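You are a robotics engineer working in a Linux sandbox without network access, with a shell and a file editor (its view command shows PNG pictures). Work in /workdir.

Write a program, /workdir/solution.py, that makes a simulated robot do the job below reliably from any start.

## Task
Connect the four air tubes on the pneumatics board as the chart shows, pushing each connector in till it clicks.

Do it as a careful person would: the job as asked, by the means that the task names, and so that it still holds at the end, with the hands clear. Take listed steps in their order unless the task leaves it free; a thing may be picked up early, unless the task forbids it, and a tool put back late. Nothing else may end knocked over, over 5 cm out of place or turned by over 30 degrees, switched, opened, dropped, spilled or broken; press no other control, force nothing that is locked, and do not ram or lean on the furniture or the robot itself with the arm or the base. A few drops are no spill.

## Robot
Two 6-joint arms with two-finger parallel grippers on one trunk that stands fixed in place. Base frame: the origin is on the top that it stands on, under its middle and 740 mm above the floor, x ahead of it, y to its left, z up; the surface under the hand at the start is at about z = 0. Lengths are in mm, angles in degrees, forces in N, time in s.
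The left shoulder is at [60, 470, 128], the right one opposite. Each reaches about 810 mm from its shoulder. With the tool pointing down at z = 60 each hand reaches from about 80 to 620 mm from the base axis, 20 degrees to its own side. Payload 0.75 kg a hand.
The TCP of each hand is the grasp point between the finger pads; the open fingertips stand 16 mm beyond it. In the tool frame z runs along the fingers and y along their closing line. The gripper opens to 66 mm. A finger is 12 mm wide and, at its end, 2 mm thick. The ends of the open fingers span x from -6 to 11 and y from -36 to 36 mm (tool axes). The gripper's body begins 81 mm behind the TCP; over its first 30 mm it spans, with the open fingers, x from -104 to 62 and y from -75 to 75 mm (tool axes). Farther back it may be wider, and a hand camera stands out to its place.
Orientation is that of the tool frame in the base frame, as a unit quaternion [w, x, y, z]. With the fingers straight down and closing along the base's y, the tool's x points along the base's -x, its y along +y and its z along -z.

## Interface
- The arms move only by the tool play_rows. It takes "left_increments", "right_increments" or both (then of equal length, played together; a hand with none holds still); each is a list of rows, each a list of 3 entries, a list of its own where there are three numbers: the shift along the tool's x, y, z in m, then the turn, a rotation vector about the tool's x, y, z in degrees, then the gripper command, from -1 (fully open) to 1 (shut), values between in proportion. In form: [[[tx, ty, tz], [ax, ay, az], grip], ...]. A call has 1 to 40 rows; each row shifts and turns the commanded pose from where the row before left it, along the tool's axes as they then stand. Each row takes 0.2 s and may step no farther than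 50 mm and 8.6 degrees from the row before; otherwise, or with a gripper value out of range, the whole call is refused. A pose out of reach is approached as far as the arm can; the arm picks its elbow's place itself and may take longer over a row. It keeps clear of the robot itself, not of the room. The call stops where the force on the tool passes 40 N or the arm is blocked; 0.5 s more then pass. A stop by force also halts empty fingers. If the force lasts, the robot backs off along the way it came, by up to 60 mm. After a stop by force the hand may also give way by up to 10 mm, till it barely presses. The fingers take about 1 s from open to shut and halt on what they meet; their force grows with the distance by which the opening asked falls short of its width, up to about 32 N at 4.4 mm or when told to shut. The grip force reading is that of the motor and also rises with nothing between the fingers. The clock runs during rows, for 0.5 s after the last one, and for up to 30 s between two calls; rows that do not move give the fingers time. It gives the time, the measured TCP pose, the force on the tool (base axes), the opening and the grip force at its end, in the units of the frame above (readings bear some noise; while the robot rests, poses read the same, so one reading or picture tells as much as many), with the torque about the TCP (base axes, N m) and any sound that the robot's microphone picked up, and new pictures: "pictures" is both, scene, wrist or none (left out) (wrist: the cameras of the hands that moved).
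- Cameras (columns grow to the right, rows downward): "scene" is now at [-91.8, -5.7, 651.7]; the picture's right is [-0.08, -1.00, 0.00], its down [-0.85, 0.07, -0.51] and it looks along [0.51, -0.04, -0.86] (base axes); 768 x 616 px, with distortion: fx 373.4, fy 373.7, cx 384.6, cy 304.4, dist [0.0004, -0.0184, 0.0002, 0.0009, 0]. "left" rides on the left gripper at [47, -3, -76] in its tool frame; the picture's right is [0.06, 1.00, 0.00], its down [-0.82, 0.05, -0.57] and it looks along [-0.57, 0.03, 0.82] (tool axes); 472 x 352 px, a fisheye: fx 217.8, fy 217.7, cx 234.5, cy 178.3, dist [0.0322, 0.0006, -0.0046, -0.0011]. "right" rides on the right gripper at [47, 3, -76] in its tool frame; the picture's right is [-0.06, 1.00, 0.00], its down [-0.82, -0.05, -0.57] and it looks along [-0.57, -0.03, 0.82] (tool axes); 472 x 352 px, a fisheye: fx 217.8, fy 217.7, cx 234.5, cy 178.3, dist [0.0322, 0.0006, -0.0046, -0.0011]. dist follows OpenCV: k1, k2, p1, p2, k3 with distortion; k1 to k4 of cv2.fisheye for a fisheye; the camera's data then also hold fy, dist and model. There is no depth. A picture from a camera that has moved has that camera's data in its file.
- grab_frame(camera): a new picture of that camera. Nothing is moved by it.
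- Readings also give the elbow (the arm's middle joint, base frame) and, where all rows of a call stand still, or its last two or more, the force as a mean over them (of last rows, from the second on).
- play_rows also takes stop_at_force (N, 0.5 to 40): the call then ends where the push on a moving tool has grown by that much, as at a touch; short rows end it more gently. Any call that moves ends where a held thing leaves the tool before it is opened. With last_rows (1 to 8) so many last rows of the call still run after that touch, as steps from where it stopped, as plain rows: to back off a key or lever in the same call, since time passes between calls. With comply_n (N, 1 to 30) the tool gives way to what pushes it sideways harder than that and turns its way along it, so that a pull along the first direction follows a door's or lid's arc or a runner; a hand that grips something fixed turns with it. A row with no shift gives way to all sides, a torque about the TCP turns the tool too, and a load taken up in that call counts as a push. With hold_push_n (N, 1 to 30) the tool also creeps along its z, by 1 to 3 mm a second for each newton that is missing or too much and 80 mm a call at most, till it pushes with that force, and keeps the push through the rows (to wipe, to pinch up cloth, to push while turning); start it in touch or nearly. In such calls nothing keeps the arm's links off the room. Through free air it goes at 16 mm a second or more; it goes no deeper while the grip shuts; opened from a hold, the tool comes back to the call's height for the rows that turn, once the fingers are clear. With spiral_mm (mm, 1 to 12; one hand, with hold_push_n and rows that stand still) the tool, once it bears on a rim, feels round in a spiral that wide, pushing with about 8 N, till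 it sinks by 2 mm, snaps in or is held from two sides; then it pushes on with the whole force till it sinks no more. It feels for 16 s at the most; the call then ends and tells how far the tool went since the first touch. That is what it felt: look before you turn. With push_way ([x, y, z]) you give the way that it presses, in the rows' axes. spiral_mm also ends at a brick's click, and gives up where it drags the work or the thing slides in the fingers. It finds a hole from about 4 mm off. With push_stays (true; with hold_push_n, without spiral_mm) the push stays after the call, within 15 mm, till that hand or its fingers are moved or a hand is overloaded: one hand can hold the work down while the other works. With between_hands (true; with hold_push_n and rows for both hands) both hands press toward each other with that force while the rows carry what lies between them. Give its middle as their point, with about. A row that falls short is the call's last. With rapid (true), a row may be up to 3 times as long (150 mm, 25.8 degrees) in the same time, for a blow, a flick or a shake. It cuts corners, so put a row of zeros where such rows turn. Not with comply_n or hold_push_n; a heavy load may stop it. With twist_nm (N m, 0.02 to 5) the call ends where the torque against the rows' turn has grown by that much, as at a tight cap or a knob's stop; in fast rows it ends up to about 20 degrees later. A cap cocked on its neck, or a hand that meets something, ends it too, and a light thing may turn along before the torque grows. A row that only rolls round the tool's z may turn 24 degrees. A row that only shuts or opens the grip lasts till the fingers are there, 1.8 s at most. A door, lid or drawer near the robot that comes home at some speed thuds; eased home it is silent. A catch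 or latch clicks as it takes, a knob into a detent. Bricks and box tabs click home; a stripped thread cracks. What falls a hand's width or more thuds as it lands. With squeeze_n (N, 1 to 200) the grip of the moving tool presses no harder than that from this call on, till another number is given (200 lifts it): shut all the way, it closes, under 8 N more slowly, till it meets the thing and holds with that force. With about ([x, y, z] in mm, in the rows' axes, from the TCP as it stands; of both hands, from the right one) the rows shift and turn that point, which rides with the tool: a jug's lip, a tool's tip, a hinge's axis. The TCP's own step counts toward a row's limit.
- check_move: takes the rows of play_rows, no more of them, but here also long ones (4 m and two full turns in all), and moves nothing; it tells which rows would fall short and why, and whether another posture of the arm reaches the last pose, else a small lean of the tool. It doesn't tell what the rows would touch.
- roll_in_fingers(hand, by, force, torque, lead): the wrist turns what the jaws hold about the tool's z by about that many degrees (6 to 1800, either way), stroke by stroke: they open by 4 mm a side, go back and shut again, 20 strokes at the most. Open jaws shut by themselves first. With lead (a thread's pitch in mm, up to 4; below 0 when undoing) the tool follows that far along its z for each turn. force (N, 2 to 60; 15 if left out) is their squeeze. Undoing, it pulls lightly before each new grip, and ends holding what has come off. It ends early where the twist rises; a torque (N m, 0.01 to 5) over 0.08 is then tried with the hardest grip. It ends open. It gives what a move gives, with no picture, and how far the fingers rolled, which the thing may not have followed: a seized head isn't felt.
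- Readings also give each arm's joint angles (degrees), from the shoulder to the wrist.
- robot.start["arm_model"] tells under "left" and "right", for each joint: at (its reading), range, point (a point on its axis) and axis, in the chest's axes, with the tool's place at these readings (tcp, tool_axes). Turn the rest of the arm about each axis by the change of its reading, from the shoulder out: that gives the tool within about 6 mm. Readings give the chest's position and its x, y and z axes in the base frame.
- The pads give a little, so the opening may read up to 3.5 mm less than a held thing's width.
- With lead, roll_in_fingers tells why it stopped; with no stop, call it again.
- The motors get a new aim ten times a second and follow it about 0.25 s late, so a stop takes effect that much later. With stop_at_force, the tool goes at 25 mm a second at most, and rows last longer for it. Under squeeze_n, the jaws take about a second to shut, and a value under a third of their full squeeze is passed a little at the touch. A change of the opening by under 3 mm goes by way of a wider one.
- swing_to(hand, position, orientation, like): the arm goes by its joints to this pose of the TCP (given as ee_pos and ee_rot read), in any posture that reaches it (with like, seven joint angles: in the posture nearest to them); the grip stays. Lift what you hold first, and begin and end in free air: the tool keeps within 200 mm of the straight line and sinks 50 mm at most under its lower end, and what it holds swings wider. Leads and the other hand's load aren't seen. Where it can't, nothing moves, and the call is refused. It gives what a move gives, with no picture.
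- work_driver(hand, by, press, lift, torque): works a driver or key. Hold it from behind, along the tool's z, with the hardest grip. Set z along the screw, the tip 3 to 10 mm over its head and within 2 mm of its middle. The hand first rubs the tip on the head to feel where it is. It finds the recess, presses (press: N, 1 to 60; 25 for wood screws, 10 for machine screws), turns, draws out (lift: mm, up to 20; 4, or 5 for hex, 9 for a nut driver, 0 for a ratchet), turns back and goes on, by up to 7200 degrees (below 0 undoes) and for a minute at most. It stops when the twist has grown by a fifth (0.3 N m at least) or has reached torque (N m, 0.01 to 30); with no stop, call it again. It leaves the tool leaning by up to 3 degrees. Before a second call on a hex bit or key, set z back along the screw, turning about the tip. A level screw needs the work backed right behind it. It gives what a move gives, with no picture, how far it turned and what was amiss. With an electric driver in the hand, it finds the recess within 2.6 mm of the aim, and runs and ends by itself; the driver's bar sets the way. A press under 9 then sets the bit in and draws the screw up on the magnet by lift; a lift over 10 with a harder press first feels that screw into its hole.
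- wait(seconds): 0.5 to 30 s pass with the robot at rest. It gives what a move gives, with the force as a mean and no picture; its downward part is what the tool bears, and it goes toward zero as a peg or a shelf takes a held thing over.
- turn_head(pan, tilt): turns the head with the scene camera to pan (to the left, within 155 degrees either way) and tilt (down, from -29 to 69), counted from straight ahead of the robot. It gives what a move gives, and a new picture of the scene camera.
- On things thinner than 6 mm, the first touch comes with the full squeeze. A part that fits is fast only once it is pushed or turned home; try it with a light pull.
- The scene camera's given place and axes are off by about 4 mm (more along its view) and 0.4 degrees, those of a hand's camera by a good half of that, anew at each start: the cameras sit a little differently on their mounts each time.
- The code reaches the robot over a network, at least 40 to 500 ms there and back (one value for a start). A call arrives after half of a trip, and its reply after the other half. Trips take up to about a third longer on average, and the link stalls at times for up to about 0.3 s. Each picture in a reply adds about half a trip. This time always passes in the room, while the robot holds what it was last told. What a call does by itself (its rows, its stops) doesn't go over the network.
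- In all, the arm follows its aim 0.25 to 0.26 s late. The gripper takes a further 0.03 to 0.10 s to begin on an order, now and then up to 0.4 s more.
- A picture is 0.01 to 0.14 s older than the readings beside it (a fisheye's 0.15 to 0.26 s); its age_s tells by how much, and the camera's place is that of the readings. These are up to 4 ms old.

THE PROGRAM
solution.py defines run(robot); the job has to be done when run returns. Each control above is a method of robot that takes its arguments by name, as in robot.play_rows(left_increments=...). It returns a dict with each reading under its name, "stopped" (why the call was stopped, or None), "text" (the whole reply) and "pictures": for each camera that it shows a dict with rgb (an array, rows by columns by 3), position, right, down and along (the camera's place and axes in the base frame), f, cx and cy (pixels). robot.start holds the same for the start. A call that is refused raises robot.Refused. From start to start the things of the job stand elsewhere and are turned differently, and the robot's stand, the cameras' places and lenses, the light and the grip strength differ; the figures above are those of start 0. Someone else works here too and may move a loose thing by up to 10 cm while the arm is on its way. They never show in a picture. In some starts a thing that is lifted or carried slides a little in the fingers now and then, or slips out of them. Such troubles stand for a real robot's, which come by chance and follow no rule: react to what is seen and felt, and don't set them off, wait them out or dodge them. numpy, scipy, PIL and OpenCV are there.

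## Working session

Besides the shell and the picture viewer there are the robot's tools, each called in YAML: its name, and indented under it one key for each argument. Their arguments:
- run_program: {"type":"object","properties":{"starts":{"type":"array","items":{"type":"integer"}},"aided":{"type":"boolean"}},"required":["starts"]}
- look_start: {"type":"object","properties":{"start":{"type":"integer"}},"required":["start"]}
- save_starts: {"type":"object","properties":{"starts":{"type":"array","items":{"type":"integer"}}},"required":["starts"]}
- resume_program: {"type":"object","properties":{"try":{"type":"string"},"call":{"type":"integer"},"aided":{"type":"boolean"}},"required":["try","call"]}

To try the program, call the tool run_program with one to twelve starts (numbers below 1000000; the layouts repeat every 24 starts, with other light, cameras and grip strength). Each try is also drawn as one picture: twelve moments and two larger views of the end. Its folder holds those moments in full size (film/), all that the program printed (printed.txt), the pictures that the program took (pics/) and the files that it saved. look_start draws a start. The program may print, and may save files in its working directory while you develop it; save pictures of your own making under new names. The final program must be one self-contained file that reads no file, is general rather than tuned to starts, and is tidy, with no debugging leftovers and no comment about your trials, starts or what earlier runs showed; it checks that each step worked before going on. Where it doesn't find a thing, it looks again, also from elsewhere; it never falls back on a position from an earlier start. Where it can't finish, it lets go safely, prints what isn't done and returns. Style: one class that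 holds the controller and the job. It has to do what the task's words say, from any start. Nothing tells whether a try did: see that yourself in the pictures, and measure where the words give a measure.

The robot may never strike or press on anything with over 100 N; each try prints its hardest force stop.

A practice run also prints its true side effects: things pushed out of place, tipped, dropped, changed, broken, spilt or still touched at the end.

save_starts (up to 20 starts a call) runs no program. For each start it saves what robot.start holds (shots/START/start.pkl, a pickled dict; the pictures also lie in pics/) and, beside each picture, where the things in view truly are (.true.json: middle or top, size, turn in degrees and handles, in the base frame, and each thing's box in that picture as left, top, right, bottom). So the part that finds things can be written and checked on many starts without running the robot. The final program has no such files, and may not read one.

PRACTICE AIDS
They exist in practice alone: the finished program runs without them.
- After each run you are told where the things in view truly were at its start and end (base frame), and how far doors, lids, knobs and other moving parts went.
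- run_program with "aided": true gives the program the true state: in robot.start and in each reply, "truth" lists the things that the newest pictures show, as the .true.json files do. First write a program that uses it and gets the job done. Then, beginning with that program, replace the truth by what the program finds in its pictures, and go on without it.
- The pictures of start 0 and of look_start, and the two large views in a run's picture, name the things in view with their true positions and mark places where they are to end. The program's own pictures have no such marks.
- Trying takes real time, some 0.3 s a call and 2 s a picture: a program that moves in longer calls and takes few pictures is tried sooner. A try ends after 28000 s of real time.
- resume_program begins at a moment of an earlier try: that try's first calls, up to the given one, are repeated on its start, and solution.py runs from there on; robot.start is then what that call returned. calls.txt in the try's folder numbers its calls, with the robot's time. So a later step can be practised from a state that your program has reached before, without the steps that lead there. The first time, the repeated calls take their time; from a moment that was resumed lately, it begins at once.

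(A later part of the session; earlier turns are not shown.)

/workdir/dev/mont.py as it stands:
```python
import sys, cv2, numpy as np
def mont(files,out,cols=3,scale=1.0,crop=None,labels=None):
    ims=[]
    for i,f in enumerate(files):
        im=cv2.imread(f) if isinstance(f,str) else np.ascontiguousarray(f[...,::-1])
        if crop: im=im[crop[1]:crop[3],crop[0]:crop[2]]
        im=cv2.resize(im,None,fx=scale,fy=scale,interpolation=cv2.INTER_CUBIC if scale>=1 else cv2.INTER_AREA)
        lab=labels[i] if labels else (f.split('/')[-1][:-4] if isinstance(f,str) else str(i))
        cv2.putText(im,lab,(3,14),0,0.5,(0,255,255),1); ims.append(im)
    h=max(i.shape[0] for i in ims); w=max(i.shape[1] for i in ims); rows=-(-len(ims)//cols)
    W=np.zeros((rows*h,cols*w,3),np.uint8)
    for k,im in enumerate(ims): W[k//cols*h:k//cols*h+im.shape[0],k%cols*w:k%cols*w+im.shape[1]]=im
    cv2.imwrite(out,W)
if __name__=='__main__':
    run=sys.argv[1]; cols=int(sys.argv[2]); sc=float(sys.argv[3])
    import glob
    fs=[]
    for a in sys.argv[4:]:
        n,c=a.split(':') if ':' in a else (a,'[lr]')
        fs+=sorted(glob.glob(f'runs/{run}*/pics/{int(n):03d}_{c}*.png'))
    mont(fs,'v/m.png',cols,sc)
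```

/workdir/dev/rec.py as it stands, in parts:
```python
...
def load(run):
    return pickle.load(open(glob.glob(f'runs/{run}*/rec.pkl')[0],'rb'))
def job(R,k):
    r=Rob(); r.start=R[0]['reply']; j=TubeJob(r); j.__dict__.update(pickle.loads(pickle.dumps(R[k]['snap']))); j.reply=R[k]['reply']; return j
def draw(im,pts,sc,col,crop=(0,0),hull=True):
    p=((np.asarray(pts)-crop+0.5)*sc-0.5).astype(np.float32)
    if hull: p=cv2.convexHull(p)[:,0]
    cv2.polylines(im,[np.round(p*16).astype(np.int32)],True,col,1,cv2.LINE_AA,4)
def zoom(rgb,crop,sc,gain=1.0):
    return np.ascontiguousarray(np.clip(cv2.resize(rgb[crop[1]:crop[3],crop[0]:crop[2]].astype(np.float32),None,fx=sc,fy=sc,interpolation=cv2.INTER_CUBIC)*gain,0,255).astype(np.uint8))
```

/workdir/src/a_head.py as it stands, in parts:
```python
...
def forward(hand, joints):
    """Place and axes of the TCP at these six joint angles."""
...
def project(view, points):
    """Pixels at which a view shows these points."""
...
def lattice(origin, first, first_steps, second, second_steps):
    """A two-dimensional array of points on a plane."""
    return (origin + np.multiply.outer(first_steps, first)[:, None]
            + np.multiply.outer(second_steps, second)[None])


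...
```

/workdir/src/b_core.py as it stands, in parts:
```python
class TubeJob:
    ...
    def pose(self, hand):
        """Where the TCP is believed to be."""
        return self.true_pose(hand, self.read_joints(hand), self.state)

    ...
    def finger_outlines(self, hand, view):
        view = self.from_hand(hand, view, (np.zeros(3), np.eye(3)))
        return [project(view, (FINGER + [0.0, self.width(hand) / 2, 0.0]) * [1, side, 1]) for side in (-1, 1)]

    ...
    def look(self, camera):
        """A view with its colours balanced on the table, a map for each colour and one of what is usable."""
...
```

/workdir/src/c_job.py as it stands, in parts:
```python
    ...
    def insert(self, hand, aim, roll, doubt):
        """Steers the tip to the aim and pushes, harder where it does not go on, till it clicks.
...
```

```bash
cd /workdir && cat dev/dbg.py dev/rec.py dev/v.py; ls runs runs/014_start12; cat runs/014_start12/out.txt | cut -c1-220
```

```text
import pickle, time, traceback, inspect
np.set_printoptions(suppress=True, linewidth=200, precision=1)
class Dbg(TubeJob):
    def __init__(s, robot):
        s.out = open('out.txt', 'w', buffering=1); s.rec = []; s.truth = robot.start.get('truth'); s.plays = []
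        super().__init__(robot)
    def log(s, *a): print('%6.1f' % s.reply['t'], *a, file=s.out)
    def note(s, text): s.log('NOTE', text); super().note(text)
    def snap(s): return {k: pickle.loads(pickle.dumps(v)) for k, v in s.__dict__.items() if k not in ('robot', 'out', 'rec', 'reply', 'truth', 'plays')}
    def force(s, hand): return np.array(s.reply[hand + '_wrist_force'])
    def play(s, hand, rows, pictures='none', **o):
        try: super().play(hand, rows, pictures, **o)
        finally:
            if s.reply.get('truth'): s.truth = s.reply['truth']
            if s.reply.get('heard'): s.log('   heard', s.reply['heard'])
            st = [f.function for f in inspect.stack(0)[1:5]]
            s.plays.append((s.reply['t'], hand, st, inverse(hand, *s.aim[hand]), s.read_joints(hand), s.force(hand), s.lag[hand].copy(), s.heading[hand].copy(), s.width(hand)))
            if o: s.log('  carried F', s.force(hand), 'w', s.width(hand))
    def look(s, camera):
        v = super().look(camera); tag = inspect.stack(0)[1].function
        if tag != 'crowding': s.rec.append(dict(tag=tag, camera=camera, reply={k: x for k, x in s.reply.items() if k != 'text'}, snap=s.snap()))
        return v
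    def conn(s, colour, near):
        T = s.truth or []; T = T['things'] if isinstance(T, dict) else T
        T = [t for t in T if t['name'] == colour + ' connector']
        if not T: return ''
        t = min(T, key=lambda t: np.linalg.norm(np.array(t['centre']) - near)); return 'TRUE%s y%d t%d' % (np.array(t['centre']) - near, wrap(t['yaw'] + 90), t['tilt'])
    def sight_rail(s, hand, view, joints):
        n = super().sight_rail(hand, view, joints); s.log('rail', hand, n, len(s.ring_spots(view)), s.state[:3], *s.arm_errors(hand, s.state)); return n
    def learn_mount(s, hand, views):
        m = s.mount[hand][0].copy(); super().learn_mount(hand, views); s.log('mount', hand, s.mount[hand][0] - m)
    def plan(s, view):
        p = super().plan(view)
        if p: s.log('#%d PLAN' % (len(s.rec) - 1), p[0]['colour'], p[0]['centre'][:2], 'yaw %d sc %.2f clut %.2f' % (p[0]['yaw'], p[0]['score'], s.clutter(view, p[0]['colour'], p[0]['centre'], p[0]['yaw'])), p[1:])
        return p
    def look_again(s, views, c):
        r = super().look_again(views, c); s.log(' #%d again%d' % (len(s.rec) - 1, len(views)), r['centre'], r['centre'] - c['centre'], 'yaw %d->%d p%d sc %.2f cov %.2f' % (c['yaw'], r['yaw'], r['pitch'], r['score'], r['covered']), s.conn(c['colour'], r['centre'] + 4 * turn('z', r['yaw'])[:, 0])); return r
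    def touch_down(s, hand, place, axes):
        n = len(s.plays); super().touch_down(hand, place, axes); s.log('  touch', s.pose(hand)[0] - place, len(s.plays) - n, s.force(hand))
    def crowding(s, *a):
        r = super().crowding(*a); s.log('  crowding %.3f' % r); return r
    def fit_body(s, *a):
        r = super().fit_body(*a); s.lastfit = r; return r
    def fit_held(s, hand, view):
        h = s.held
        try: super().fit_held(hand, view)
        finally:
            c, a = s.held_at(s.pose(hand))
            s.log(' #%d held' % (len(s.rec) - 1), h['centre'], '->', s.held['centre'], 'tilt %.0f->%.0f sc %.2f w %.1f' % (h['tilt'], s.held['tilt'], s.lastfit[1], s.width(hand)), 't%d' % (90 - np.degrees(np.arcsin(a[2]))), s.conn(h['colour'], c + 4 * a))
    def fit_ring(s, hand, view, mouth, reach):
        r = super().fit_ring(hand, view, mouth, reach); s.log(' #%d ring' % (len(s.rec) - 1), r - mouth, 'tip-ring', s.tip(s.pose(hand)) - r); return r
    trace = []
    def depth(s, hand, mouth):
        d = super().depth(hand, mouth); s.trace = s.trace + [(*(s.tip(s.pose(hand)) - mouth), s.force(hand)[0])]; return d
    def tr(s): return ' '.join('%.1f(%.0f)' % (t[0], -t[3]) + ('[%.1f,%.1f]' % t[1:3] if k % 4 == 0 else '') for k, t in enumerate(s.trace) if t[0] > -7)
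    def insert(s, *a):
        s.trace = []; r = super().insert(*a); s.log('  insert roll', a[2], r, s.clicked, s.tr()); return r
    def withstands_pull(s, *a):
        s.trace = []; r = super().withstands_pull(*a); s.log('  pull', r, s.tr()); return r
    def save(s): pickle.dump(s.rec, open('rec.pkl', 'wb')); pickle.dump(s.plays, open('plays.pkl', 'wb'))


def run(robot):
    job = Dbg(robot)
    try: job.run()
    except Exception: traceback.print_exc(file=job.out); raise
    finally: job.save()
import sys; sys.path.insert(0,'dev')
from t1 import *
from mont import mont
def load(run):
    return pickle.load(open(glob.glob(f'runs/{run}*/rec.pkl')[0],'rb'))
def job(R,k):
    r=Rob(); r.start=R[0]['reply']; j=TubeJob(r); j.__dict__.update(pickle.loads(pickle.dumps(R[k]['snap']))); j.reply=R[k]['reply']; return j
def draw(im,pts,sc,col,crop=(0,0),hull=True):
    p=((np.asarray(pts)-crop+0.5)*sc-0.5).astype(np.float32)
    if hull: p=cv2.convexHull(p)[:,0]
    cv2.polylines(im,[np.round(p*16).astype(np.int32)],True,col,1,cv2.LINE_AA,4)
def zoom(rgb,crop,sc,gain=1.0):
    return np.ascontiguousarray(np.clip(cv2.resize(rgb[crop[1]:crop[3],crop[0]:crop[2]].astype(np.float32),None,fx=sc,fy=sc,interpolation=cv2.INTER_CUBIC)*gain,0,255).astype(np.uint8))
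import sys; sys.path.insert(0,'dev')
from rec import *
R=load(sys.argv[1]); cols=int(sys.argv[2]); ims=[];L=[]
for k in [int(a) for a in sys.argv[3:]]:
    j=job(R,k); v=j.look(R[k]['camera']); im=np.clip(v['rgb']*1.25,0,255).astype(np.uint8)
    im=cv2.resize(im[175:425,260:595],(472,352),interpolation=cv2.INTER_CUBIC) if R[k]['camera']=='scene' else im
    ims.append(im); L.append('#%d %s %.0f'%(k,R[k]['tag'],j.reply['t']))
mont(ims,'v/m.png',cols,1.0 if cols>2 else 1.5,None,L)
runs:
003_start1
004_start0
005_start0
006_start0
006_start1
006_start10
007_start0
008_start0
009_start0
010_start0
011_start0
012_start0
013_start0
013_start5
014_start0
014_start12

runs/014_start12:
calls.txt
film
film.png
out.txt
pics
plays.pkl
printed.txt
rec.pkl
solution.py
   9.0 mount left [-2.9 -2.4 -0.2]
   9.0 rail left 6 7 [423.8 103.3   0.1] [-0.7  0.3  0.3 -0.7  0.3 -0.6] [0.7 0.8 0.9]
   9.0 rail left 3 4 [422.5 103.7   0.1] [-0.9 -0.1  0.2  1.3  0.8 -1.9] [-1.3  0.8  2.2]
   9.0 rail left 4 4 [421.  104.4   0.1] [-1.  -0.1  0.   1.6  0.8 -2.3] [1.3 0.5 1.6]
  21.9 mount right [-0.2 -1.4  1.3]
  21.9 rail right 7 7 [420.8 103.8  -0. ] [ 0.3  0.2  0.  -1.4  0.  -4.1] [-0.6  0.2 -0.2]
  21.9 rail right 6 7 [420.7 103.8   0. ] [ 0.1  0.1  0.1 -1.3 -0.1 -4.5] [-0.5  0.6 -0.2]
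  21.9 rail right 5 5 [420.3 103.8  -0.1] [ 0.2  0.1 -0.1 -1.1  0.1 -4.6] [-0.6  0.8  0.2]
  21.9 rail right 2 2 [420.3 103.7  -0.1] [ 0.2  0.1 -0.  -1.2  0.1 -4.5] [-0.5  0.7  0.4]
  25.2 #8 PLAN blue [279.5   2.7] yaw -23 sc 1.00 clut 0.16 ('right', 30.0, '1')
  32.4  #10 again2 [276.7   0.4   5.8] [-1.8 -0.1  2.3] yaw -23->-24 p1 sc 0.91 cov 0.01 TRUE[ 1.6 -0.8  1.2] y-24 t90
  41.2   touch [ 1.9 -0.8  0.5] 8 [ 1.3  3.5 11.1]
  41.2  #11 again1 [276.9   0.3   5.8] [ 0.2 -0.1  0. ] yaw -24->-24 p1 sc 0.83 cov 0.02 TRUE[ 1.5 -0.7  1.2] y-24 t90
  41.2   crowding 0.269
  47.0   carried F [ 2.2 12.5 -4.1] w 11.6
  58.3   touch [-0.3  1.4 -0.7] 12 [-2.5 -1.  11.1]
  63.2 NOTE blue connector drawn clear of another tube
  66.1 #12 PLAN yellow [ 336.3 -173.8] yaw -21 sc 0.96 clut 0.06 ('right', 30.0, 'G')
  72.8  #14 again2 [ 332.6 -175.     7. ] [ 1.4 -0.1 -1.5] yaw -23->-23 p2 sc 0.92 cov 0.01 TRUE[ 2.7 -0.4  0. ] y-23 t90
  82.5   touch [-0.8 -1.4 -1. ] 9 [-11.3 -12.2  19.4]
  82.5  #15 again1 [ 331.5 -174.4    7. ] [-1.1  0.6  0. ] yaw -23->-23 p2 sc 0.79 cov 0.03 TRUE[ 3.8 -1.   0. ] y-23 t90
  82.5   crowding 0.279
  88.0   carried F [ 1.9  6.1 -3.7] w 11.6
  96.9   touch [0.5 1.1 0.9] 9 [-1.  -0.1  8.3]
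 102.4 NOTE yellow connector drawn clear of another tube
 104.7 #16 PLAN yellow [ 346.5 -168.5] yaw -5 sc 0.95 clut 0.00 ('right', 30.0, 'G')
 111.7  #18 again2 [ 341.7 -169.9    7.5] [ 1.  -0.5 -1. ] yaw -5->-5 p2 sc 0.90 cov 0.01 TRUE[ 3.3  0.3 -0.5] y-6 t90
 122.9   touch [-0.2 -0.6 -1.5] 11 [-15.2 -12.7  25. ]
 122.9  #19 again1 [ 340.5 -170.     7.5] [-1.2 -0.   0. ] yaw -5->-6 p2 sc 0.81 cov 0.03 TRUE[ 4.5  0.4 -0.5] y-6 t90
 122.9   crowding 0.353
 124.3 NOTE the right arm stopped: stopped in row 1 (right hand): the force on the tool passed its limit at 40 N (the readings are from after the stop); the commanded pose is now the measured one
 131.8 #20 PLAN yellow [ 306.6 -294.5] yaw 87 sc 0.88 clut 0.29 ('right', 30.0, 'P1')
 136.4    heard thud
 136.4 NOTE the yellow connector is not where it was seen
 144.2 #22 PLAN blue [283.9 -16.8] yaw -5 sc 1.00 clut 0.31 ('right', 30.0, '1')
 152.0  #24 again2 [280.3 -18.8   7.1] [-2.7 -0.7  1.6] yaw -5->-5 p1 sc 0.92 cov 0.01 TRUE[ 2.7  0.1 -0.1] y-6 t90
 161.8   touch [ 0.5  0.3 -1. ] 9 [ -3.7 -10.9  11. ]
 161.8  #25 again1 [278.9 -18.8   7.1] [-1.4 -0.   0. ] yaw -5->-6 p1 sc 0.80 cov 0.04 TRUE[ 4.1  0.2 -0.1] y-6 t90
 161.8   crowding 0.323
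 167.6   carried F [-2.2 -6.3  1.5] w 11.3
 176.6   touch [1.2 0.5 0.5] 9 [-0.5 -0.2 11. ]
 181.6 NOTE blue connector drawn clear of another tube
 184.6 #26 PLAN blue [306.2  -3.3] yaw -1 sc 0.98 clut 0.07 ('right', 30.0, '1')
 192.3  #28 again2 [304.7  -6.1   5. ] [ 1.4  0.3 -1.5] yaw 0->0 p1 sc 0.93 cov 0.01 TRUE[1.3 1.1 2. ] y-1 t90
 201.2   touch [ 1.  -0.5  1.1] 8 [-1.8 -8.1  8.8]
 201.2  #29 again1 [304.9  -5.8   5. ] [0.2 0.3 0. ] yaw 0->-1 p1 sc 0.77 cov 0.03 TRUE[1.1 0.8 2. ] y-1 t90
 201.2   crowding 0.277
 206.0   carried F [-0.7  1.1 -6. ] w 11.6
 211.3   touch [ 0.3 -1.6 10.2] 5 [-3.  -9.3  1.5]
 216.0 NOTE blue connector drawn clear of another tube
 219.1 #30 PLAN blue [302.5  -3.5] yaw -2 sc 1.00 clut 0.10 ('right', 30.0, '1')
 226.8  #32 again2 [298.6  -5.9   6.8] [ 0.6 -0.1 -0.7] yaw -2->-2 p1 sc 0.92 cov 0.01 TRUE[3.4 1.  0.2] y-3 t90
 237.4   touch [-0.8 -0.1 -0.7] 10 [ -6.1 -14.1  14.6]
 237.4  #33 again1 [298.3  -5.7   6.8] [-0.3  0.1  0. ] yaw -2->-2 p1 sc 0.77 cov 0.04 TRUE[3.7 0.9 0.2] y-3 t90
 237.4   crowding 0.332
 242.3   carried F [ 3.  13.1 -3. ] w 11.5
 247.6   touch [ 1.5 -1.6 11.8] 5 [-1.8 -7.5  1.5]
 252.6 NOTE blue connector drawn clear of another tube
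 255.7 #34 PLAN blue [305.3  -7.8] yaw -4 sc 0.99 clut 0.29 ('right', 30.0, '1')
 263.4  #36 again2 [302.   -9.9   6.4] [ 0.8  0.1 -1.1] yaw -4->-4 p1 sc 0.93 cov 0.01 TRUE[3.  0.2 0.6] y-4 t90
 273.0   touch [-0.1 -1.1 -0.2] 9 [-3.6 -9.6  9.9]
 273.0  #37 again1 [301.9 -10.1   6.4] [-0.2 -0.2  0. ] yaw -4->-4 p1 sc 0.76 cov 0.04 TRUE[3.1 0.5 0.6] y-4 t90
 273.0   crowding 0.328
 284.3   carried F [ 4.6 10.7 -1.9] w 11.6
 286.2  #38 ring [0.  0.2 0.2] tip-ring [-36.   -2.2   3.5]
 286.2  #38 held [ 0.8  0.  13.6] -> [ 0.3 -0.  13.5] tilt 29->30 sc 0.69 w 11.6 t90 TRUE[2.5 1.2 0.1] y0 t89
 288.2  #39 ring [-0.  -0.2  0. ] tip-ring [-16.1   2.7   0.9]
 306.5    heard snap
 306.5   insert roll 0.0 True True -5.5(6) -5.1(6) -3.4(6)[0.7,-0.2] -1.5(6) -1.0(6) 0.5(8) 0.7(8)[0.2,-0.2] 1.1(9) 1.8(10) 3.1(9) 4.4(10)[0.1,-0.3] 4.4(10) 5.9(13) 6.1(16) 6.4(15)[0.2,-0.4] 9.9(16)
 310.0   pull True 10.1(10)[0.2,-0.4] 10.0(-7)
 315.7 NOTE blue connector clicked into port 1
 318.3 #40 PLAN blue [311.9  44.3] yaw 53 sc 0.96 clut 0.13 ('right', 30.0, 'P2')
 326.4  #42 again2 [308.2  40.7   8.4] [ 0.7  1.1 -2.1] yaw 55->56 p0 sc 0.86 cov 0.02 TRUE[ 1.6  3.9 -1.4] y55 t90
 336.9   touch [-0.4  1.1 -1.6] 10 [0.2 0.4 9.6]
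 336.9  #43 again1 [307.8  39.5   8.4] [-0.4 -1.3  0. ] yaw 56->54 p0 sc 0.74 cov 0.05 TRUE[ 1.9  5.2 -1.4] y55 t90
 336.9   crowding 0.308
 346.5   carried F [-2.3 -6.5  1.9] w 10.7
 348.3  #44 ring [-0.  -0.2  0.8] tip-ring [-39.    1.1  -1.3]
 348.3  #44 held [ 1.7 -0.  11.5] -> [ 1.9  0.  11.7] tilt 30->31 sc 0.69 w 10.7 t91 TRUE[ 4.8  1.4 -2.2] y2 t89
 350.3  #45 ring [0.  0.  0.2] tip-ring [-14.   -0.3  -0.5]
 367.6    heard snap
 367.6   insert roll 0.0 True True -5.8(6) -3.0(1) -2.8(0) -2.6(3)[0.8,-0.2] -2.3(6) -1.6(7) -1.6(7) 0.4(6)[0.2,0.6] 0.5(8) 3.4(7) 4.1(13) 5.0(13)[0.1,0.6] 6.0(14) 9.2(16)
 371.9   pull True 9.4(6)[0.1,0.5] 8.3(-8)
 377.6 NOTE blue connector clicked into port P2
 380.6 #46 PLAN yellow [ 286.7 -317.8] yaw 11 sc 0.98 clut 0.16 ('right', 6.0, 'P1')
 387.3  #48 again2 [ 280.7 -315.5   14.6] [-1.5 -1.1  3.1] yaw 19->19 p3 sc 0.93 cov 0.01 TRUE[ 4.5 -0.9 -4.6] y-168 t102
 397.3   touch [-2.  -0.6 -6.3] 10 [-2.4 -1.7  1.9]
 397.3  #49 again1 [ 278.5 -316.3   14.6] [-2.3 -0.8  0. ] yaw 19->18 p3 sc 0.91 cov 0.06 TRUE[ 6.8  0.  -4.6] y-168 t102
 397.3   crowding 0.334
 402.4   carried F [-6.6 -2.3  0.2] w 11.0
 408.3   touch [0.8 1.9 6.6] 5 [-5.5  0.  16.5]
 413.2 NOTE yellow connector drawn clear of another tube
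 415.3 #50 PLAN yellow [ 307.2 -321.1] yaw 5 sc 0.98 clut 0.00 ('right', 14.0, 'P1')
 421.5  #52 again2 [ 303.7 -318.7    8.6] [-1.4  0.5  3.1] yaw 7->9 p4 sc 0.89 cov 0.01 TRUE[ 2.4 -0.9  1.4] y-175 t102
 430.7   touch [ 0.2  0.1 -1.6] 9 [-8.8 -3.5 30.2]
 430.7  #53 again1 [ 303.5 -319.2    8.6] [-0.2 -0.5  0. ] yaw 9->9 p4 sc 0.84 cov 0.02 TRUE[ 2.6 -0.4  1.4] y-175 t102
 430.7   crowding 0.388
 436.0   carried F [-5.2 -3.6  0.1] w 11.1
 443.9   touch [ 0.  -1.   1.4] 8 [-9.5 -6.7 29.8]
 448.9 NOTE yellow connector drawn clear of another tube
 451.0 #54 PLAN yellow [ 320.9 -322.9] yaw 7 sc 0.96 clut 0.00 ('right', 22.0, 'G')
 457.2  #56 again2 [ 313.1 -322.    15.2] [-2.5 -1.4  2.7] yaw 13->13 p4 sc 0.93 cov 0.03 TRUE[ 7.   1.1 -5.2] y-173 t102
 467.1   touch [-1.2 -0.9 -7.7] 10 [-2.5 -0.6  3.3]
 467.1  #57 again1 [ 309.6 -323.5   15.2] [-3.4 -1.5  0. ] yaw 13->12 p4 sc 0.82 cov 0.08 TRUE[10.5  2.7 -5.2] y-173 t102
 467.1   crowding 0.463
 471.9   carried F [-3.8 -5.2  0.2] w 10.4
 477.8   touch [1.5 0.7 8.1] 5 [-6.8 -2.6 24. ]
 482.8 NOTE yellow connector drawn clear of another tube
 484.8 #58 PLAN yellow [ 329.3 -319. ] yaw 11 sc 0.97 clut 0.00 ('right', 30.0, 'G')
 491.6  #60 again2 [ 321.4 -319.7   14.3] [-3.4 -2.   2.8] yaw 17->16 p5 sc 0.87 cov 0.03 TRUE[ 5.8  2.5 -4.3] y-170 t102
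 501.8   touch [-0.4 -1.2 -6.8] 10 [-1.9 -0.5  3.2]
 501.8  #61 again1 [ 318.  -321.4   14.3] [-3.3 -1.7  0. ] yaw 16->15 p5 sc 0.79 cov 0.06 TRUE[ 9.1  4.3 -4.3] y-170 t102
 501.8   crowding 0.417
 524.7   carried F [ -5.1 -16.   -0.5] w 10.7
 526.6  #62 ring [ 0.  -1.   2.5] tip-ring [-36.4   1.7  -2.6]
 526.6  #62 held [-0.1  0.   6.4] -> [0.2 0.1 6.6] tilt 25->23 sc 0.79 w 10.7 t88 TRUE[ 6.9  2.3 -5.7] y176 t97
 528.6  #63 ring [0.  0.  0.8] tip-ring [-13.4  -0.   -0.1]
 546.0 NOTE the right arm stopped: stopped in row 4 (right hand): the arm was blocked; the commanded pose is now the measured one
 556.7   carried F [ 7.4 17.3 -1.5] w 10.7
 565.8   touch [ 0.8 -0.6  6.5] 8 [ -5.1 -13.    5.8]
 577.6 #64 PLAN yellow [348.5  44.9] yaw 23 sc 0.96 clut 0.07 ('left', 30.0, 'G')
 585.6  #66 again2 [343.4  41.4   6.1] [ 0.7  0.  -1.4] yaw 24->23 p1 sc 0.92 cov 0.01 TRUE[3.9 3.  0.9] y23 t88
 595.5   touch [-0.6  1.1 -2.4] 9 [-7.4 15.8  9.5]
 595.5  #67 again1 [341.9  41.3   6.1] [-1.5 -0.1  0. ] yaw 23->22 p1 sc 0.84 cov 0.04 TRUE[5.4 3.1 0.9] y23 t88
 595.5   crowding 0.357
 604.6   carried F [  5.  -11.   -1.8] w 11.1
 606.4  #68 ring [-0.   0.5 -1. ] tip-ring [-36.3  -0.    4.7]
 606.4  #68 held [ 0.8 -0.  11.1] -> [ 0.8 -0.1 11.2] tilt 28->28 sc 0.82 w 11.1 t89 TRUE[6.7 0.9 0.4] y-1 t88
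 608.2  #69 ring [ 0.  -0.2  0. ] tip-ring [-16.   -0.8   1.1]
 619.5   insert roll 0.0 False False -6.1(7) -6.3(8) -6.2(10)[-0.7,-1.9] -6.4(5) -6.4(5) -6.4(9) -6.4(12)[-2.2,-1.4] -6.4(12)
 619.5  #70 ring [-0.   0.2  3. ] tip-ring [ 0.3 -2.3 -4.4]
 624.5  #71 ring [ 0.  -0.7 -0.2] tip-ring [-32.4   3.8  -4.5]
 624.5  #71 held [ 0.8 -0.1 11.2] -> [ 0.9 -0.1 11.2] tilt 28->28 sc 0.81 w 11.1 t90 TRUE[6.8 0.7 0.5] y-1 t87
 626.2  #72 ring [-0.   0.2  0. ] tip-ring [-15.  -1.   2.]
 643.2    heard snap
 643.2   insert roll 0.0 True True -5.8(6) -4.5(6) -3.1(4)[0.1,-0.3] -0.2(6) 0.3(6) 2.1(7) 2.1(7)[0.8,-0.3] 5.3(8) 6.3(10) 8.3(14) 8.8(16)[0.8,-0.5] 9.7(18) 10.2(22) 13.4(20)
 646.9   pull True 13.9(5)[0.7,-0.8] 13.9(-10)
 652.6 NOTE yellow connector clicked into port G
 655.9 #73 PLAN yellow [ 305.5 -119.1] yaw -68 sc 0.96 clut 0.42 ('left', 30.0, 'P1')
 664.7  #75 again2 [ 300.3 -120.9    5.7] [ 1.5 -1.8 -2.8] yaw -71->-68 p-1 sc 0.68 cov 0.25 TRUE[ 2.2 -0.4  1.3] y-72 t83
 673.4   touch [ 2.2 -0.3  0.7] 8 [4.3 2.1 3.9]
 673.4  #76 again1 [ 296.1 -124.1    5.7] [-4.2 -3.2  0. ] yaw -68->-75 p-1 sc 0.88 cov 0.06 TRUE[ 2.9 -3.   0.3] y-76 t90
 680.9   touch [ 1.1  0.1 13.1] 5 [  5.1 -12.7  -1.3]
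 680.9  #77 again1 [ 292.8 -128.7    5.7] [-3.3 -4.5  0. ] yaw -75->-81 p-1 sc 0.90 cov 0.04 TRUE[ 1.6 -0.4  1.3] y-83 t82
 699.8   touch [ 0.4 -1.2 -2.1] 17 [ 4.1 -8.4  7.9]
 699.8  #78 again1 [ 292.9 -125.4    5.7] [0.1 3.3 0. ] yaw -81->-80 p-1 sc 0.89 cov 0.02 TRUE[ 1.5 -2.7  0.3] y-82 t88
 702.2 NOTE the fingers did not get round the connector
 711.0 #79 PLAN yellow [ 297.9 -124. ] yaw -83 sc 0.98 clut 0.44 ('left', 30.0, 'P1')
 719.4  #81 again2 [ 292.5 -127.3    5.8] [ 1.3 -3.6 -4.7] yaw -81->-80 p-1 sc 0.94 cov 0.03 TRUE[1.8 0.2 1.2] y-83 t83
 730.4   touch [-0.5 -0.2 -2.4] 10 [-7.4 16.  10.5]
 730.4  #82 again1 [ 292.  -122.7    5.8] [-0.6  4.6  0. ] yaw -80->-80 p-1 sc 0.89 cov 0.04 TRUE[ 2.4 -4.4  0.2] y-81 t90
 738.2   touch [0.2 1.1 8. ] 5 [-2.1  6.6 -1.2]
 738.2  #83 again1 [ 292.3 -125.     5.8] [ 0.3 -2.3  0. ] yaw -80->-81 p-1 sc 0.90 cov 0.04 TRUE[ 1.1 -1.   1.2] y-83 t84
 738.2   crowding 0.171
 740.4 NOTE the left fingers do not hold the connector (opening 0.0)
```

```bash
cd /workdir && python dev/v.py 014_start12 4 8 11 12 15 19 20 21 46 47 48 49 62
```

```text
(no output)
```

View /workdir/v/m.png

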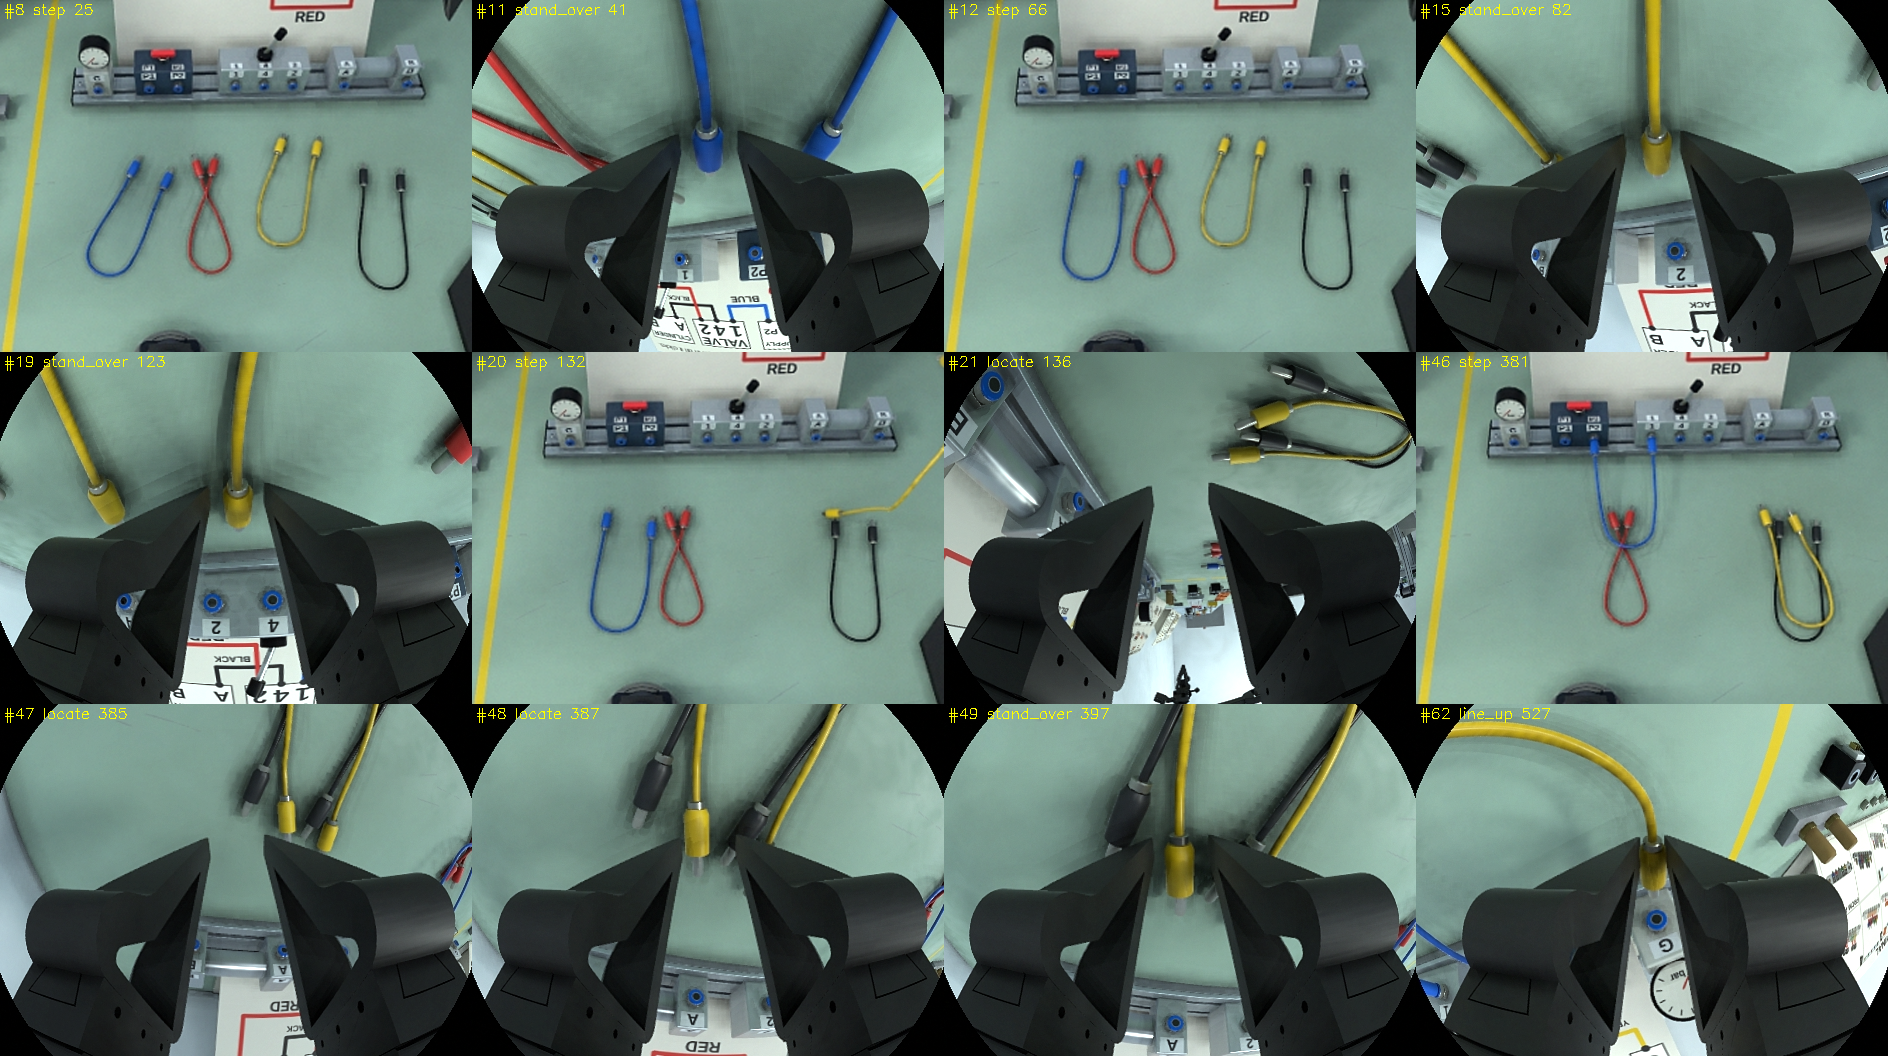

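```bash
cd /workdir && cat > dev/c1.py <<'E'
import sys; sys.path.insert(0,'dev')
from rec import *
ims=[];L=[]
for run,ks in (('014_start12',(11,19,49,83)),('013_start0',(76,77))):
    R=load(run)
    for k in ks:
        j=job(R,k); h=R[k]['camera']; v=j.look(h); crop=(160,70,310,220)
        place,axes=j.pose(h)
        gap = lattice(place + 13.0 * axes[:, 2], axes[:, 0], np.arange(-4.0, 16.0), axes[:, 1], np.arange(-11.0, 12.0))
        a=zoom(v['rgb'],crop,3,1.3); draw(a,project(v,gap),3,(255,255,255),crop[:2])
        for o in j.finger_outlines(h,v): draw(a,o,3,(255,0,255),crop[:2],False)
        m=np.stack([v['black']*255,v['usable']*80,v['yellow']*255],2)
        ims+= [a,zoom(m,crop,3)];L+=[str(k),'']
mont(ims,'v/m.png',4,1.0,None,L)
E
python dev/c1.py
cat > dev/c2.py <<'E'
import sys; sys.path.insert(0,'dev')
from rec import *
P=pickle.load(open(glob.glob(f'runs/{sys.argv[1]}*/plays.pkl')[0],'rb'))
last=None
for t,h,st,cmd,q,F,lag,hd,w in P:
    if 'touch_down' in st and 'creep' in st:
        z=forward(h,q)[0][2]; zc=forward(h,cmd)[0][2]
        if last is None: print('\n%.0f %s'%(t,h),end=': ')
        print('%.1f/%.0f(%.0f)'%(z,zc,F[2]),end=' '); last=1
    else: last=None
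E
python dev/c2.py 014_start12
```

```text
35 right: 25.1/26(3) 23.8/24(2) 21.3/22(3) 17.3/20(2) 17.3/17(4) 17.2/15(9) 17.2/13(8) 17.2/11(11) 
49 right: 31.2/32(3) 27.3/30(2) 25.2/27(2) 24.9/25(3) 24.4/23(2) 23.7/21(3) 21.8/19(3) 19.8/17(3) 17.8/15(5) 17.7/13(7) 17.7/11(9) 17.6/9(11) 
76 right: 28.4/26(4) 27.1/24(3) 25.4/21(3) 22.9/19(4) 20.1/17(3) 17.3/15(4) 17.3/13(10) 17.2/11(15) 17.2/9(19) 
90 right: 30.3/27(4) 27.9/25(3) 25.7/23(3) 22.6/21(2) 21.2/18(4) 19.5/16(4) 18.6/14(8) 18.4/12(9) 18.3/10(8) 
114 right: 30.8/28(3) 28.4/26(5) 26.0/24(4) 24.5/22(4) 22.2/20(4) 21.5/18(4) 17.8/16(2) 17.6/14(8) 17.6/12(12) 17.5/9(17) 17.4/7(25) 
155 right: 28.1/23(3) 26.5/21(3) 24.0/19(3) 21.5/17(4) 19.5/15(4) 17.5/13(4) 17.3/11(8) 17.3/8(10) 17.2/6(11) 
170 right: 24.9/22(3) 24.6/20(2) 22.7/18(3) 21.3/16(3) 17.9/14(3) 17.3/12(7) 17.3/10(7) 17.3/8(10) 17.4/6(11) 
195 right: 26.8/22(2) 25.5/20(4) 21.7/18(3) 20.2/16(3) 18.7/14(3) 17.4/12(6) 17.3/10(6) 17.3/8(9) 
208 right: 31.4/37(-1) 31.7/35(-1) 31.8/33(1) 31.5/31(1) 29.3/29(2) 
230 right: 29.5/26(3) 28.4/24(4) 26.6/22(4) 24.3/20(3) 22.7/18(3) 19.8/16(3) 17.3/14(3) 17.3/11(8) 17.2/9(11) 17.2/7(15) 
244 right: 30.4/35(-2) 30.0/33(0) 30.4/31(1) 30.3/29(1) 29.0/27(2) 
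266 right: 25.9/25(2) 24.8/22(3) 22.5/20(2) 21.3/18(4) 20.2/16(3) 19.7/14(3) 17.4/12(3) 17.4/10(7) 17.3/8(10) 
329 right: 33.0/28(2) 29.1/26(2) 27.0/24(3) 26.2/22(4) 23.8/20(2) 21.3/18(3) 19.1/15(6) 19.1/13(7) 19.1/11(7) 19.0/9(10) 
390 right: 33.2/35(-2) 33.4/33(1) 33.4/31(2) 30.4/29(3) 28.4/27(2) 27.0/25(4) 25.6/23(4) 23.4/21(4) 21.3/19(4) 18.3/17(2) 
405 right: 19.7/18(3) 17.7/16(4) 17.5/14(12) 17.3/11(12) 16.9/9(16) 
424 right: 28.1/25(4) 25.6/23(5) 24.7/21(3) 23.0/19(3) 20.5/17(4) 18.7/15(4) 18.1/13(13) 17.9/11(22) 17.8/9(30) 
438 right: 25.7/23(4) 24.1/21(4) 21.6/19(3) 19.5/17(2) 17.5/15(8) 17.4/13(16) 17.4/10(22) 17.3/8(30) 
459 right: 36.1/37(-0) 36.8/34(4) 35.3/32(3) 33.6/30(4) 31.3/28(4) 28.6/26(5) 26.4/24(4) 24.4/22(5) 21.9/20(4) 18.8/18(3) 
474 right: 20.0/17(3) 18.1/15(8) 18.0/13(11) 18.3/11(16) 18.3/9(24) 
494 right: 38.1/36(3) 36.9/34(3) 34.2/32(4) 31.5/30(2) 29.9/28(3) 28.5/26(4) 26.3/24(4) 24.0/22(3) 22.1/20(3) 18.8/18(3) 
560 right: 26.1/22(1) 24.2/19(2) 24.4/17(3) 20.8/15(2) 19.7/13(2) 18.4/11(5) 18.3/9(3) 18.2/7(6) 
588 left: 32.5/35(3) 29.8/33(2) 28.1/31(2) 26.3/29(4) 21.9/26(2) 20.3/24(3) 19.1/22(5) 19.2/20(7) 19.3/18(10) 
667 left: 29.5/35(4) 25.5/33(2) 23.9/31(4) 21.6/29(3) 20.7/27(4) 21.4/25(4) 20.2/23(4) 19.5/21(4) 
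678 left: 32.1/58(-3) 33.1/56(-2) 33.0/54(-3) 32.1/52(-1) 31.2/50(-1) 
686 left: 38.4/50(-0) 36.8/47(2) 35.0/45(1) 31.9/43(2) 32.6/41(3) 32.6/39(2) 29.6/37(3) 27.2/35(3) 26.7/33(2) 24.8/31(2) 22.6/29(3) 20.4/27(3) 17.2/25(3) 15.9/23(3) 15.4/20(8) 15.4/18(7) 15.4/16(8) 
722 left: 27.9/32(5) 24.1/30(4) 21.8/28(3) 20.8/26(4) 19.2/24(4) 18.0/22(4) 15.3/20(6) 15.3/18(6) 15.3/16(8) 15.3/14(10) 
735 left: 27.7/48(-2) 28.6/46(-1) 26.6/44(-1) 25.7/42(-2) 25.8/40(-1) 
```

View /workdir/v/m.png

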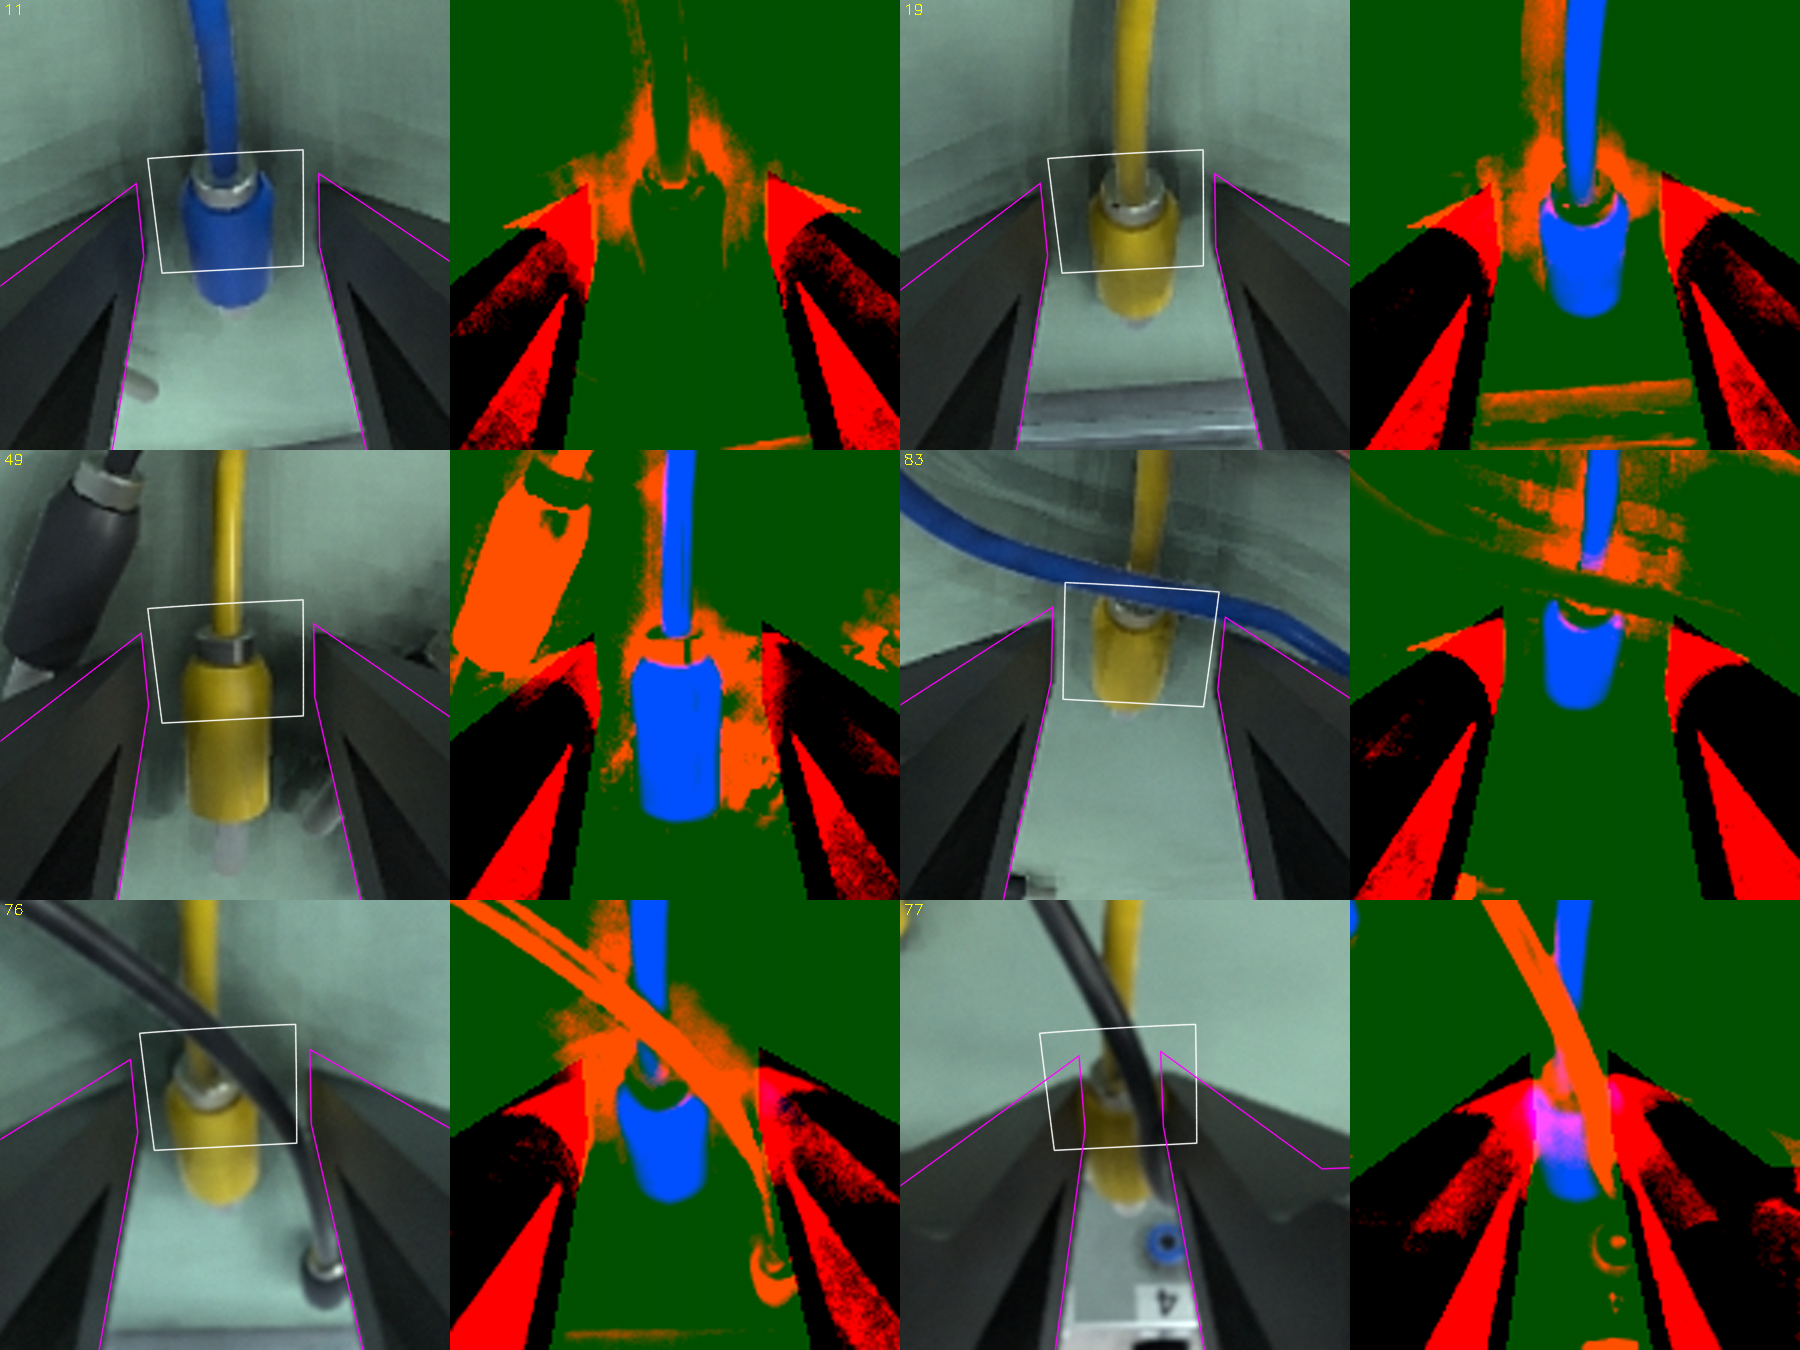

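```bash
cd /workdir && cat > dev/c1.py <<'E'
import sys; sys.path.insert(0,'dev')
from rec import *
ims=[];L=[]
for run,ks in (('014_start12',(19,49,83)),('013_start0',(76,77,)),('013_start5',(11,))):
    R=load(run)
    for k in ks:
        j=job(R,k); h=R[k]['camera']; v=j.look(h); crop=(135,40,335,190)
        r,g,b=cv2.split(cv2.GaussianBlur(v['rgb'],(0,0),0.8)); gr=(g-(r+b)/2)/(g+10)
        a=zoom(v['rgb'],crop,2,1.3)
        m=cv2.applyColorMap(np.uint8(np.clip((gr+0.05)/0.25,0,1)*255),cv2.COLORMAP_JET)[...,::-1]
        ims+= [a,zoom(m,crop,2)];L+=[str(k),'']
mont(ims,'v/m.png',4,1.0,None,L)
E
python dev/c1.py
cat > dev/c3.py <<'E'
import sys; sys.path.insert(0,'dev')
from rec import *
P=pickle.load(open(glob.glob(f'runs/{sys.argv[1]}*/plays.pkl')[0],'rb'))
for t,h,st,cmd,q,F,lag,hd,w in P:
    if float(sys.argv[2])<=t<=float(sys.argv[3]): print('%.1f'%t,st[0][:6],st[1][:7],np.round(forward(h,q)[0],1),np.round(q,1),'d',np.round(cmd-q,1) if cmd is not None else None,np.round(F),w)
E
python dev/c3.py 014_start12 528 547
```

```text
528.6 move line_up [376.7 100.6  49.3] [ 64.8  48.9  52.3 -16.   51.9  81.7] d [-0.4  0.7 -1.4  0.   0.1 -0.7] [ -8. -15.   1.] 10.7
529.6 creep insert [377.4 101.4  49.1] [ 64.8  49.3  51.5 -15.9  52.4  80.9] d [-0.5  0.5 -0.9  0.2 -0.3 -0.8] [ -9. -15.   1.] 10.7
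530.5 creep insert [378.6 101.4  48.9] [ 64.6  49.5  51.2 -15.4  52.6  80.3] d [-0.6  0.2 -0.4 -0.  -0.6 -0.5] [ -8. -16.   1.] 10.7
531.3 creep insert [379.7 100.9  49.1] [ 64.4  49.5  51.1 -15.4  52.6  80.2] d [-0.6  0.1 -0.2 -0.1 -0.9 -0.4] [ -8. -16.   0.] 10.7
532.2 creep insert [384.3 101.   50.2] [ 64.   49.5  51.2 -15.3  51.8  79.9] d [-0.3  0.1 -0.2 -0.2 -0.3 -0.2] [1. 5. 2.] 10.7
533.1 creep insert [384.3 100.7  50. ] [ 64.   49.5  51.1 -15.1  51.9  79.5] d [-0.4  0.6 -1.1 -0.2  0.4 -0.2] [-0.  1.  1.] 10.7
534.0 creep insert [384.4 100.4  50.2] [ 64.   49.9  50.2 -14.9  52.9  79.4] d [-0.5  0.7 -1.  -0.4  0.  -0.1] [ -9. -14.   1.] 10.6
534.8 creep insert [384.9 100.8  50.3] [ 63.9  50.1  49.8 -14.9  53.2  79.3] d [-0.6  0.7 -0.8 -0.5 -0.4  0. ] [-10. -16.   2.] 10.6
535.7 creep insert [385.7 101.3  49.9] [ 63.9  50.2  49.6 -15.1  53.1  79.4] d [-0.7  0.6 -0.6 -0.4 -0.5 -0. ] [-2.  1.  5.] 10.7
538.0 insert insert [386.8 101.3  46.4] [ 63.8  50.2  50.4 -14.9  51.9  79. ] d [-2.9  0.  -0.8 -1.   0.3  0.2] [-4.  8.  2.] 10.6
539.4 insert insert [387.2 101.   46.6] [ 63.7  50.2  50.4 -14.9  52.   78.9] d [-4.   0.1 -1.1 -1.2  0.3  0.2] [-8. -0. -0.] 10.6
540.9 insert insert [388.  100.9  46.6] [ 63.6  50.2  50.4 -14.9  51.9  79.1] d [-5.1  0.2 -1.3 -1.5  0.4 -0.1] [-15.  -7.  -3.] 10.6
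542.4 insert insert [389.1 100.3  47. ] [ 63.5  50.3  50.1 -14.8  52.1  78.8] d [-6.1  0.2 -1.3 -1.8  0.2  0.1] [-17. -12.  -1.] 10.7
543.8 insert insert [390.5 100.   48. ] [ 63.4  50.4  49.7 -14.7  52.5  78.7] d [-7.2  0.2 -1.3 -2.1 -0.1  0. ] [-22.  -9.  -1.] 10.7
544.7 insert insert [390.6 100.1  48.1] [ 63.4  50.5  49.6 -14.6  52.6  78.7] d [-7.3  0.3 -1.3 -2.2 -0.2 -0.1] [-22. -12.  -2.] 10.7
546.0 insert insert [390.5 100.4  48.3] [ 63.4  50.5  49.5 -14.6  52.6  78.7] d [-0.  -0.   0.   0.  -0.   0.1] [-1. -5. -1.] 10.7
```

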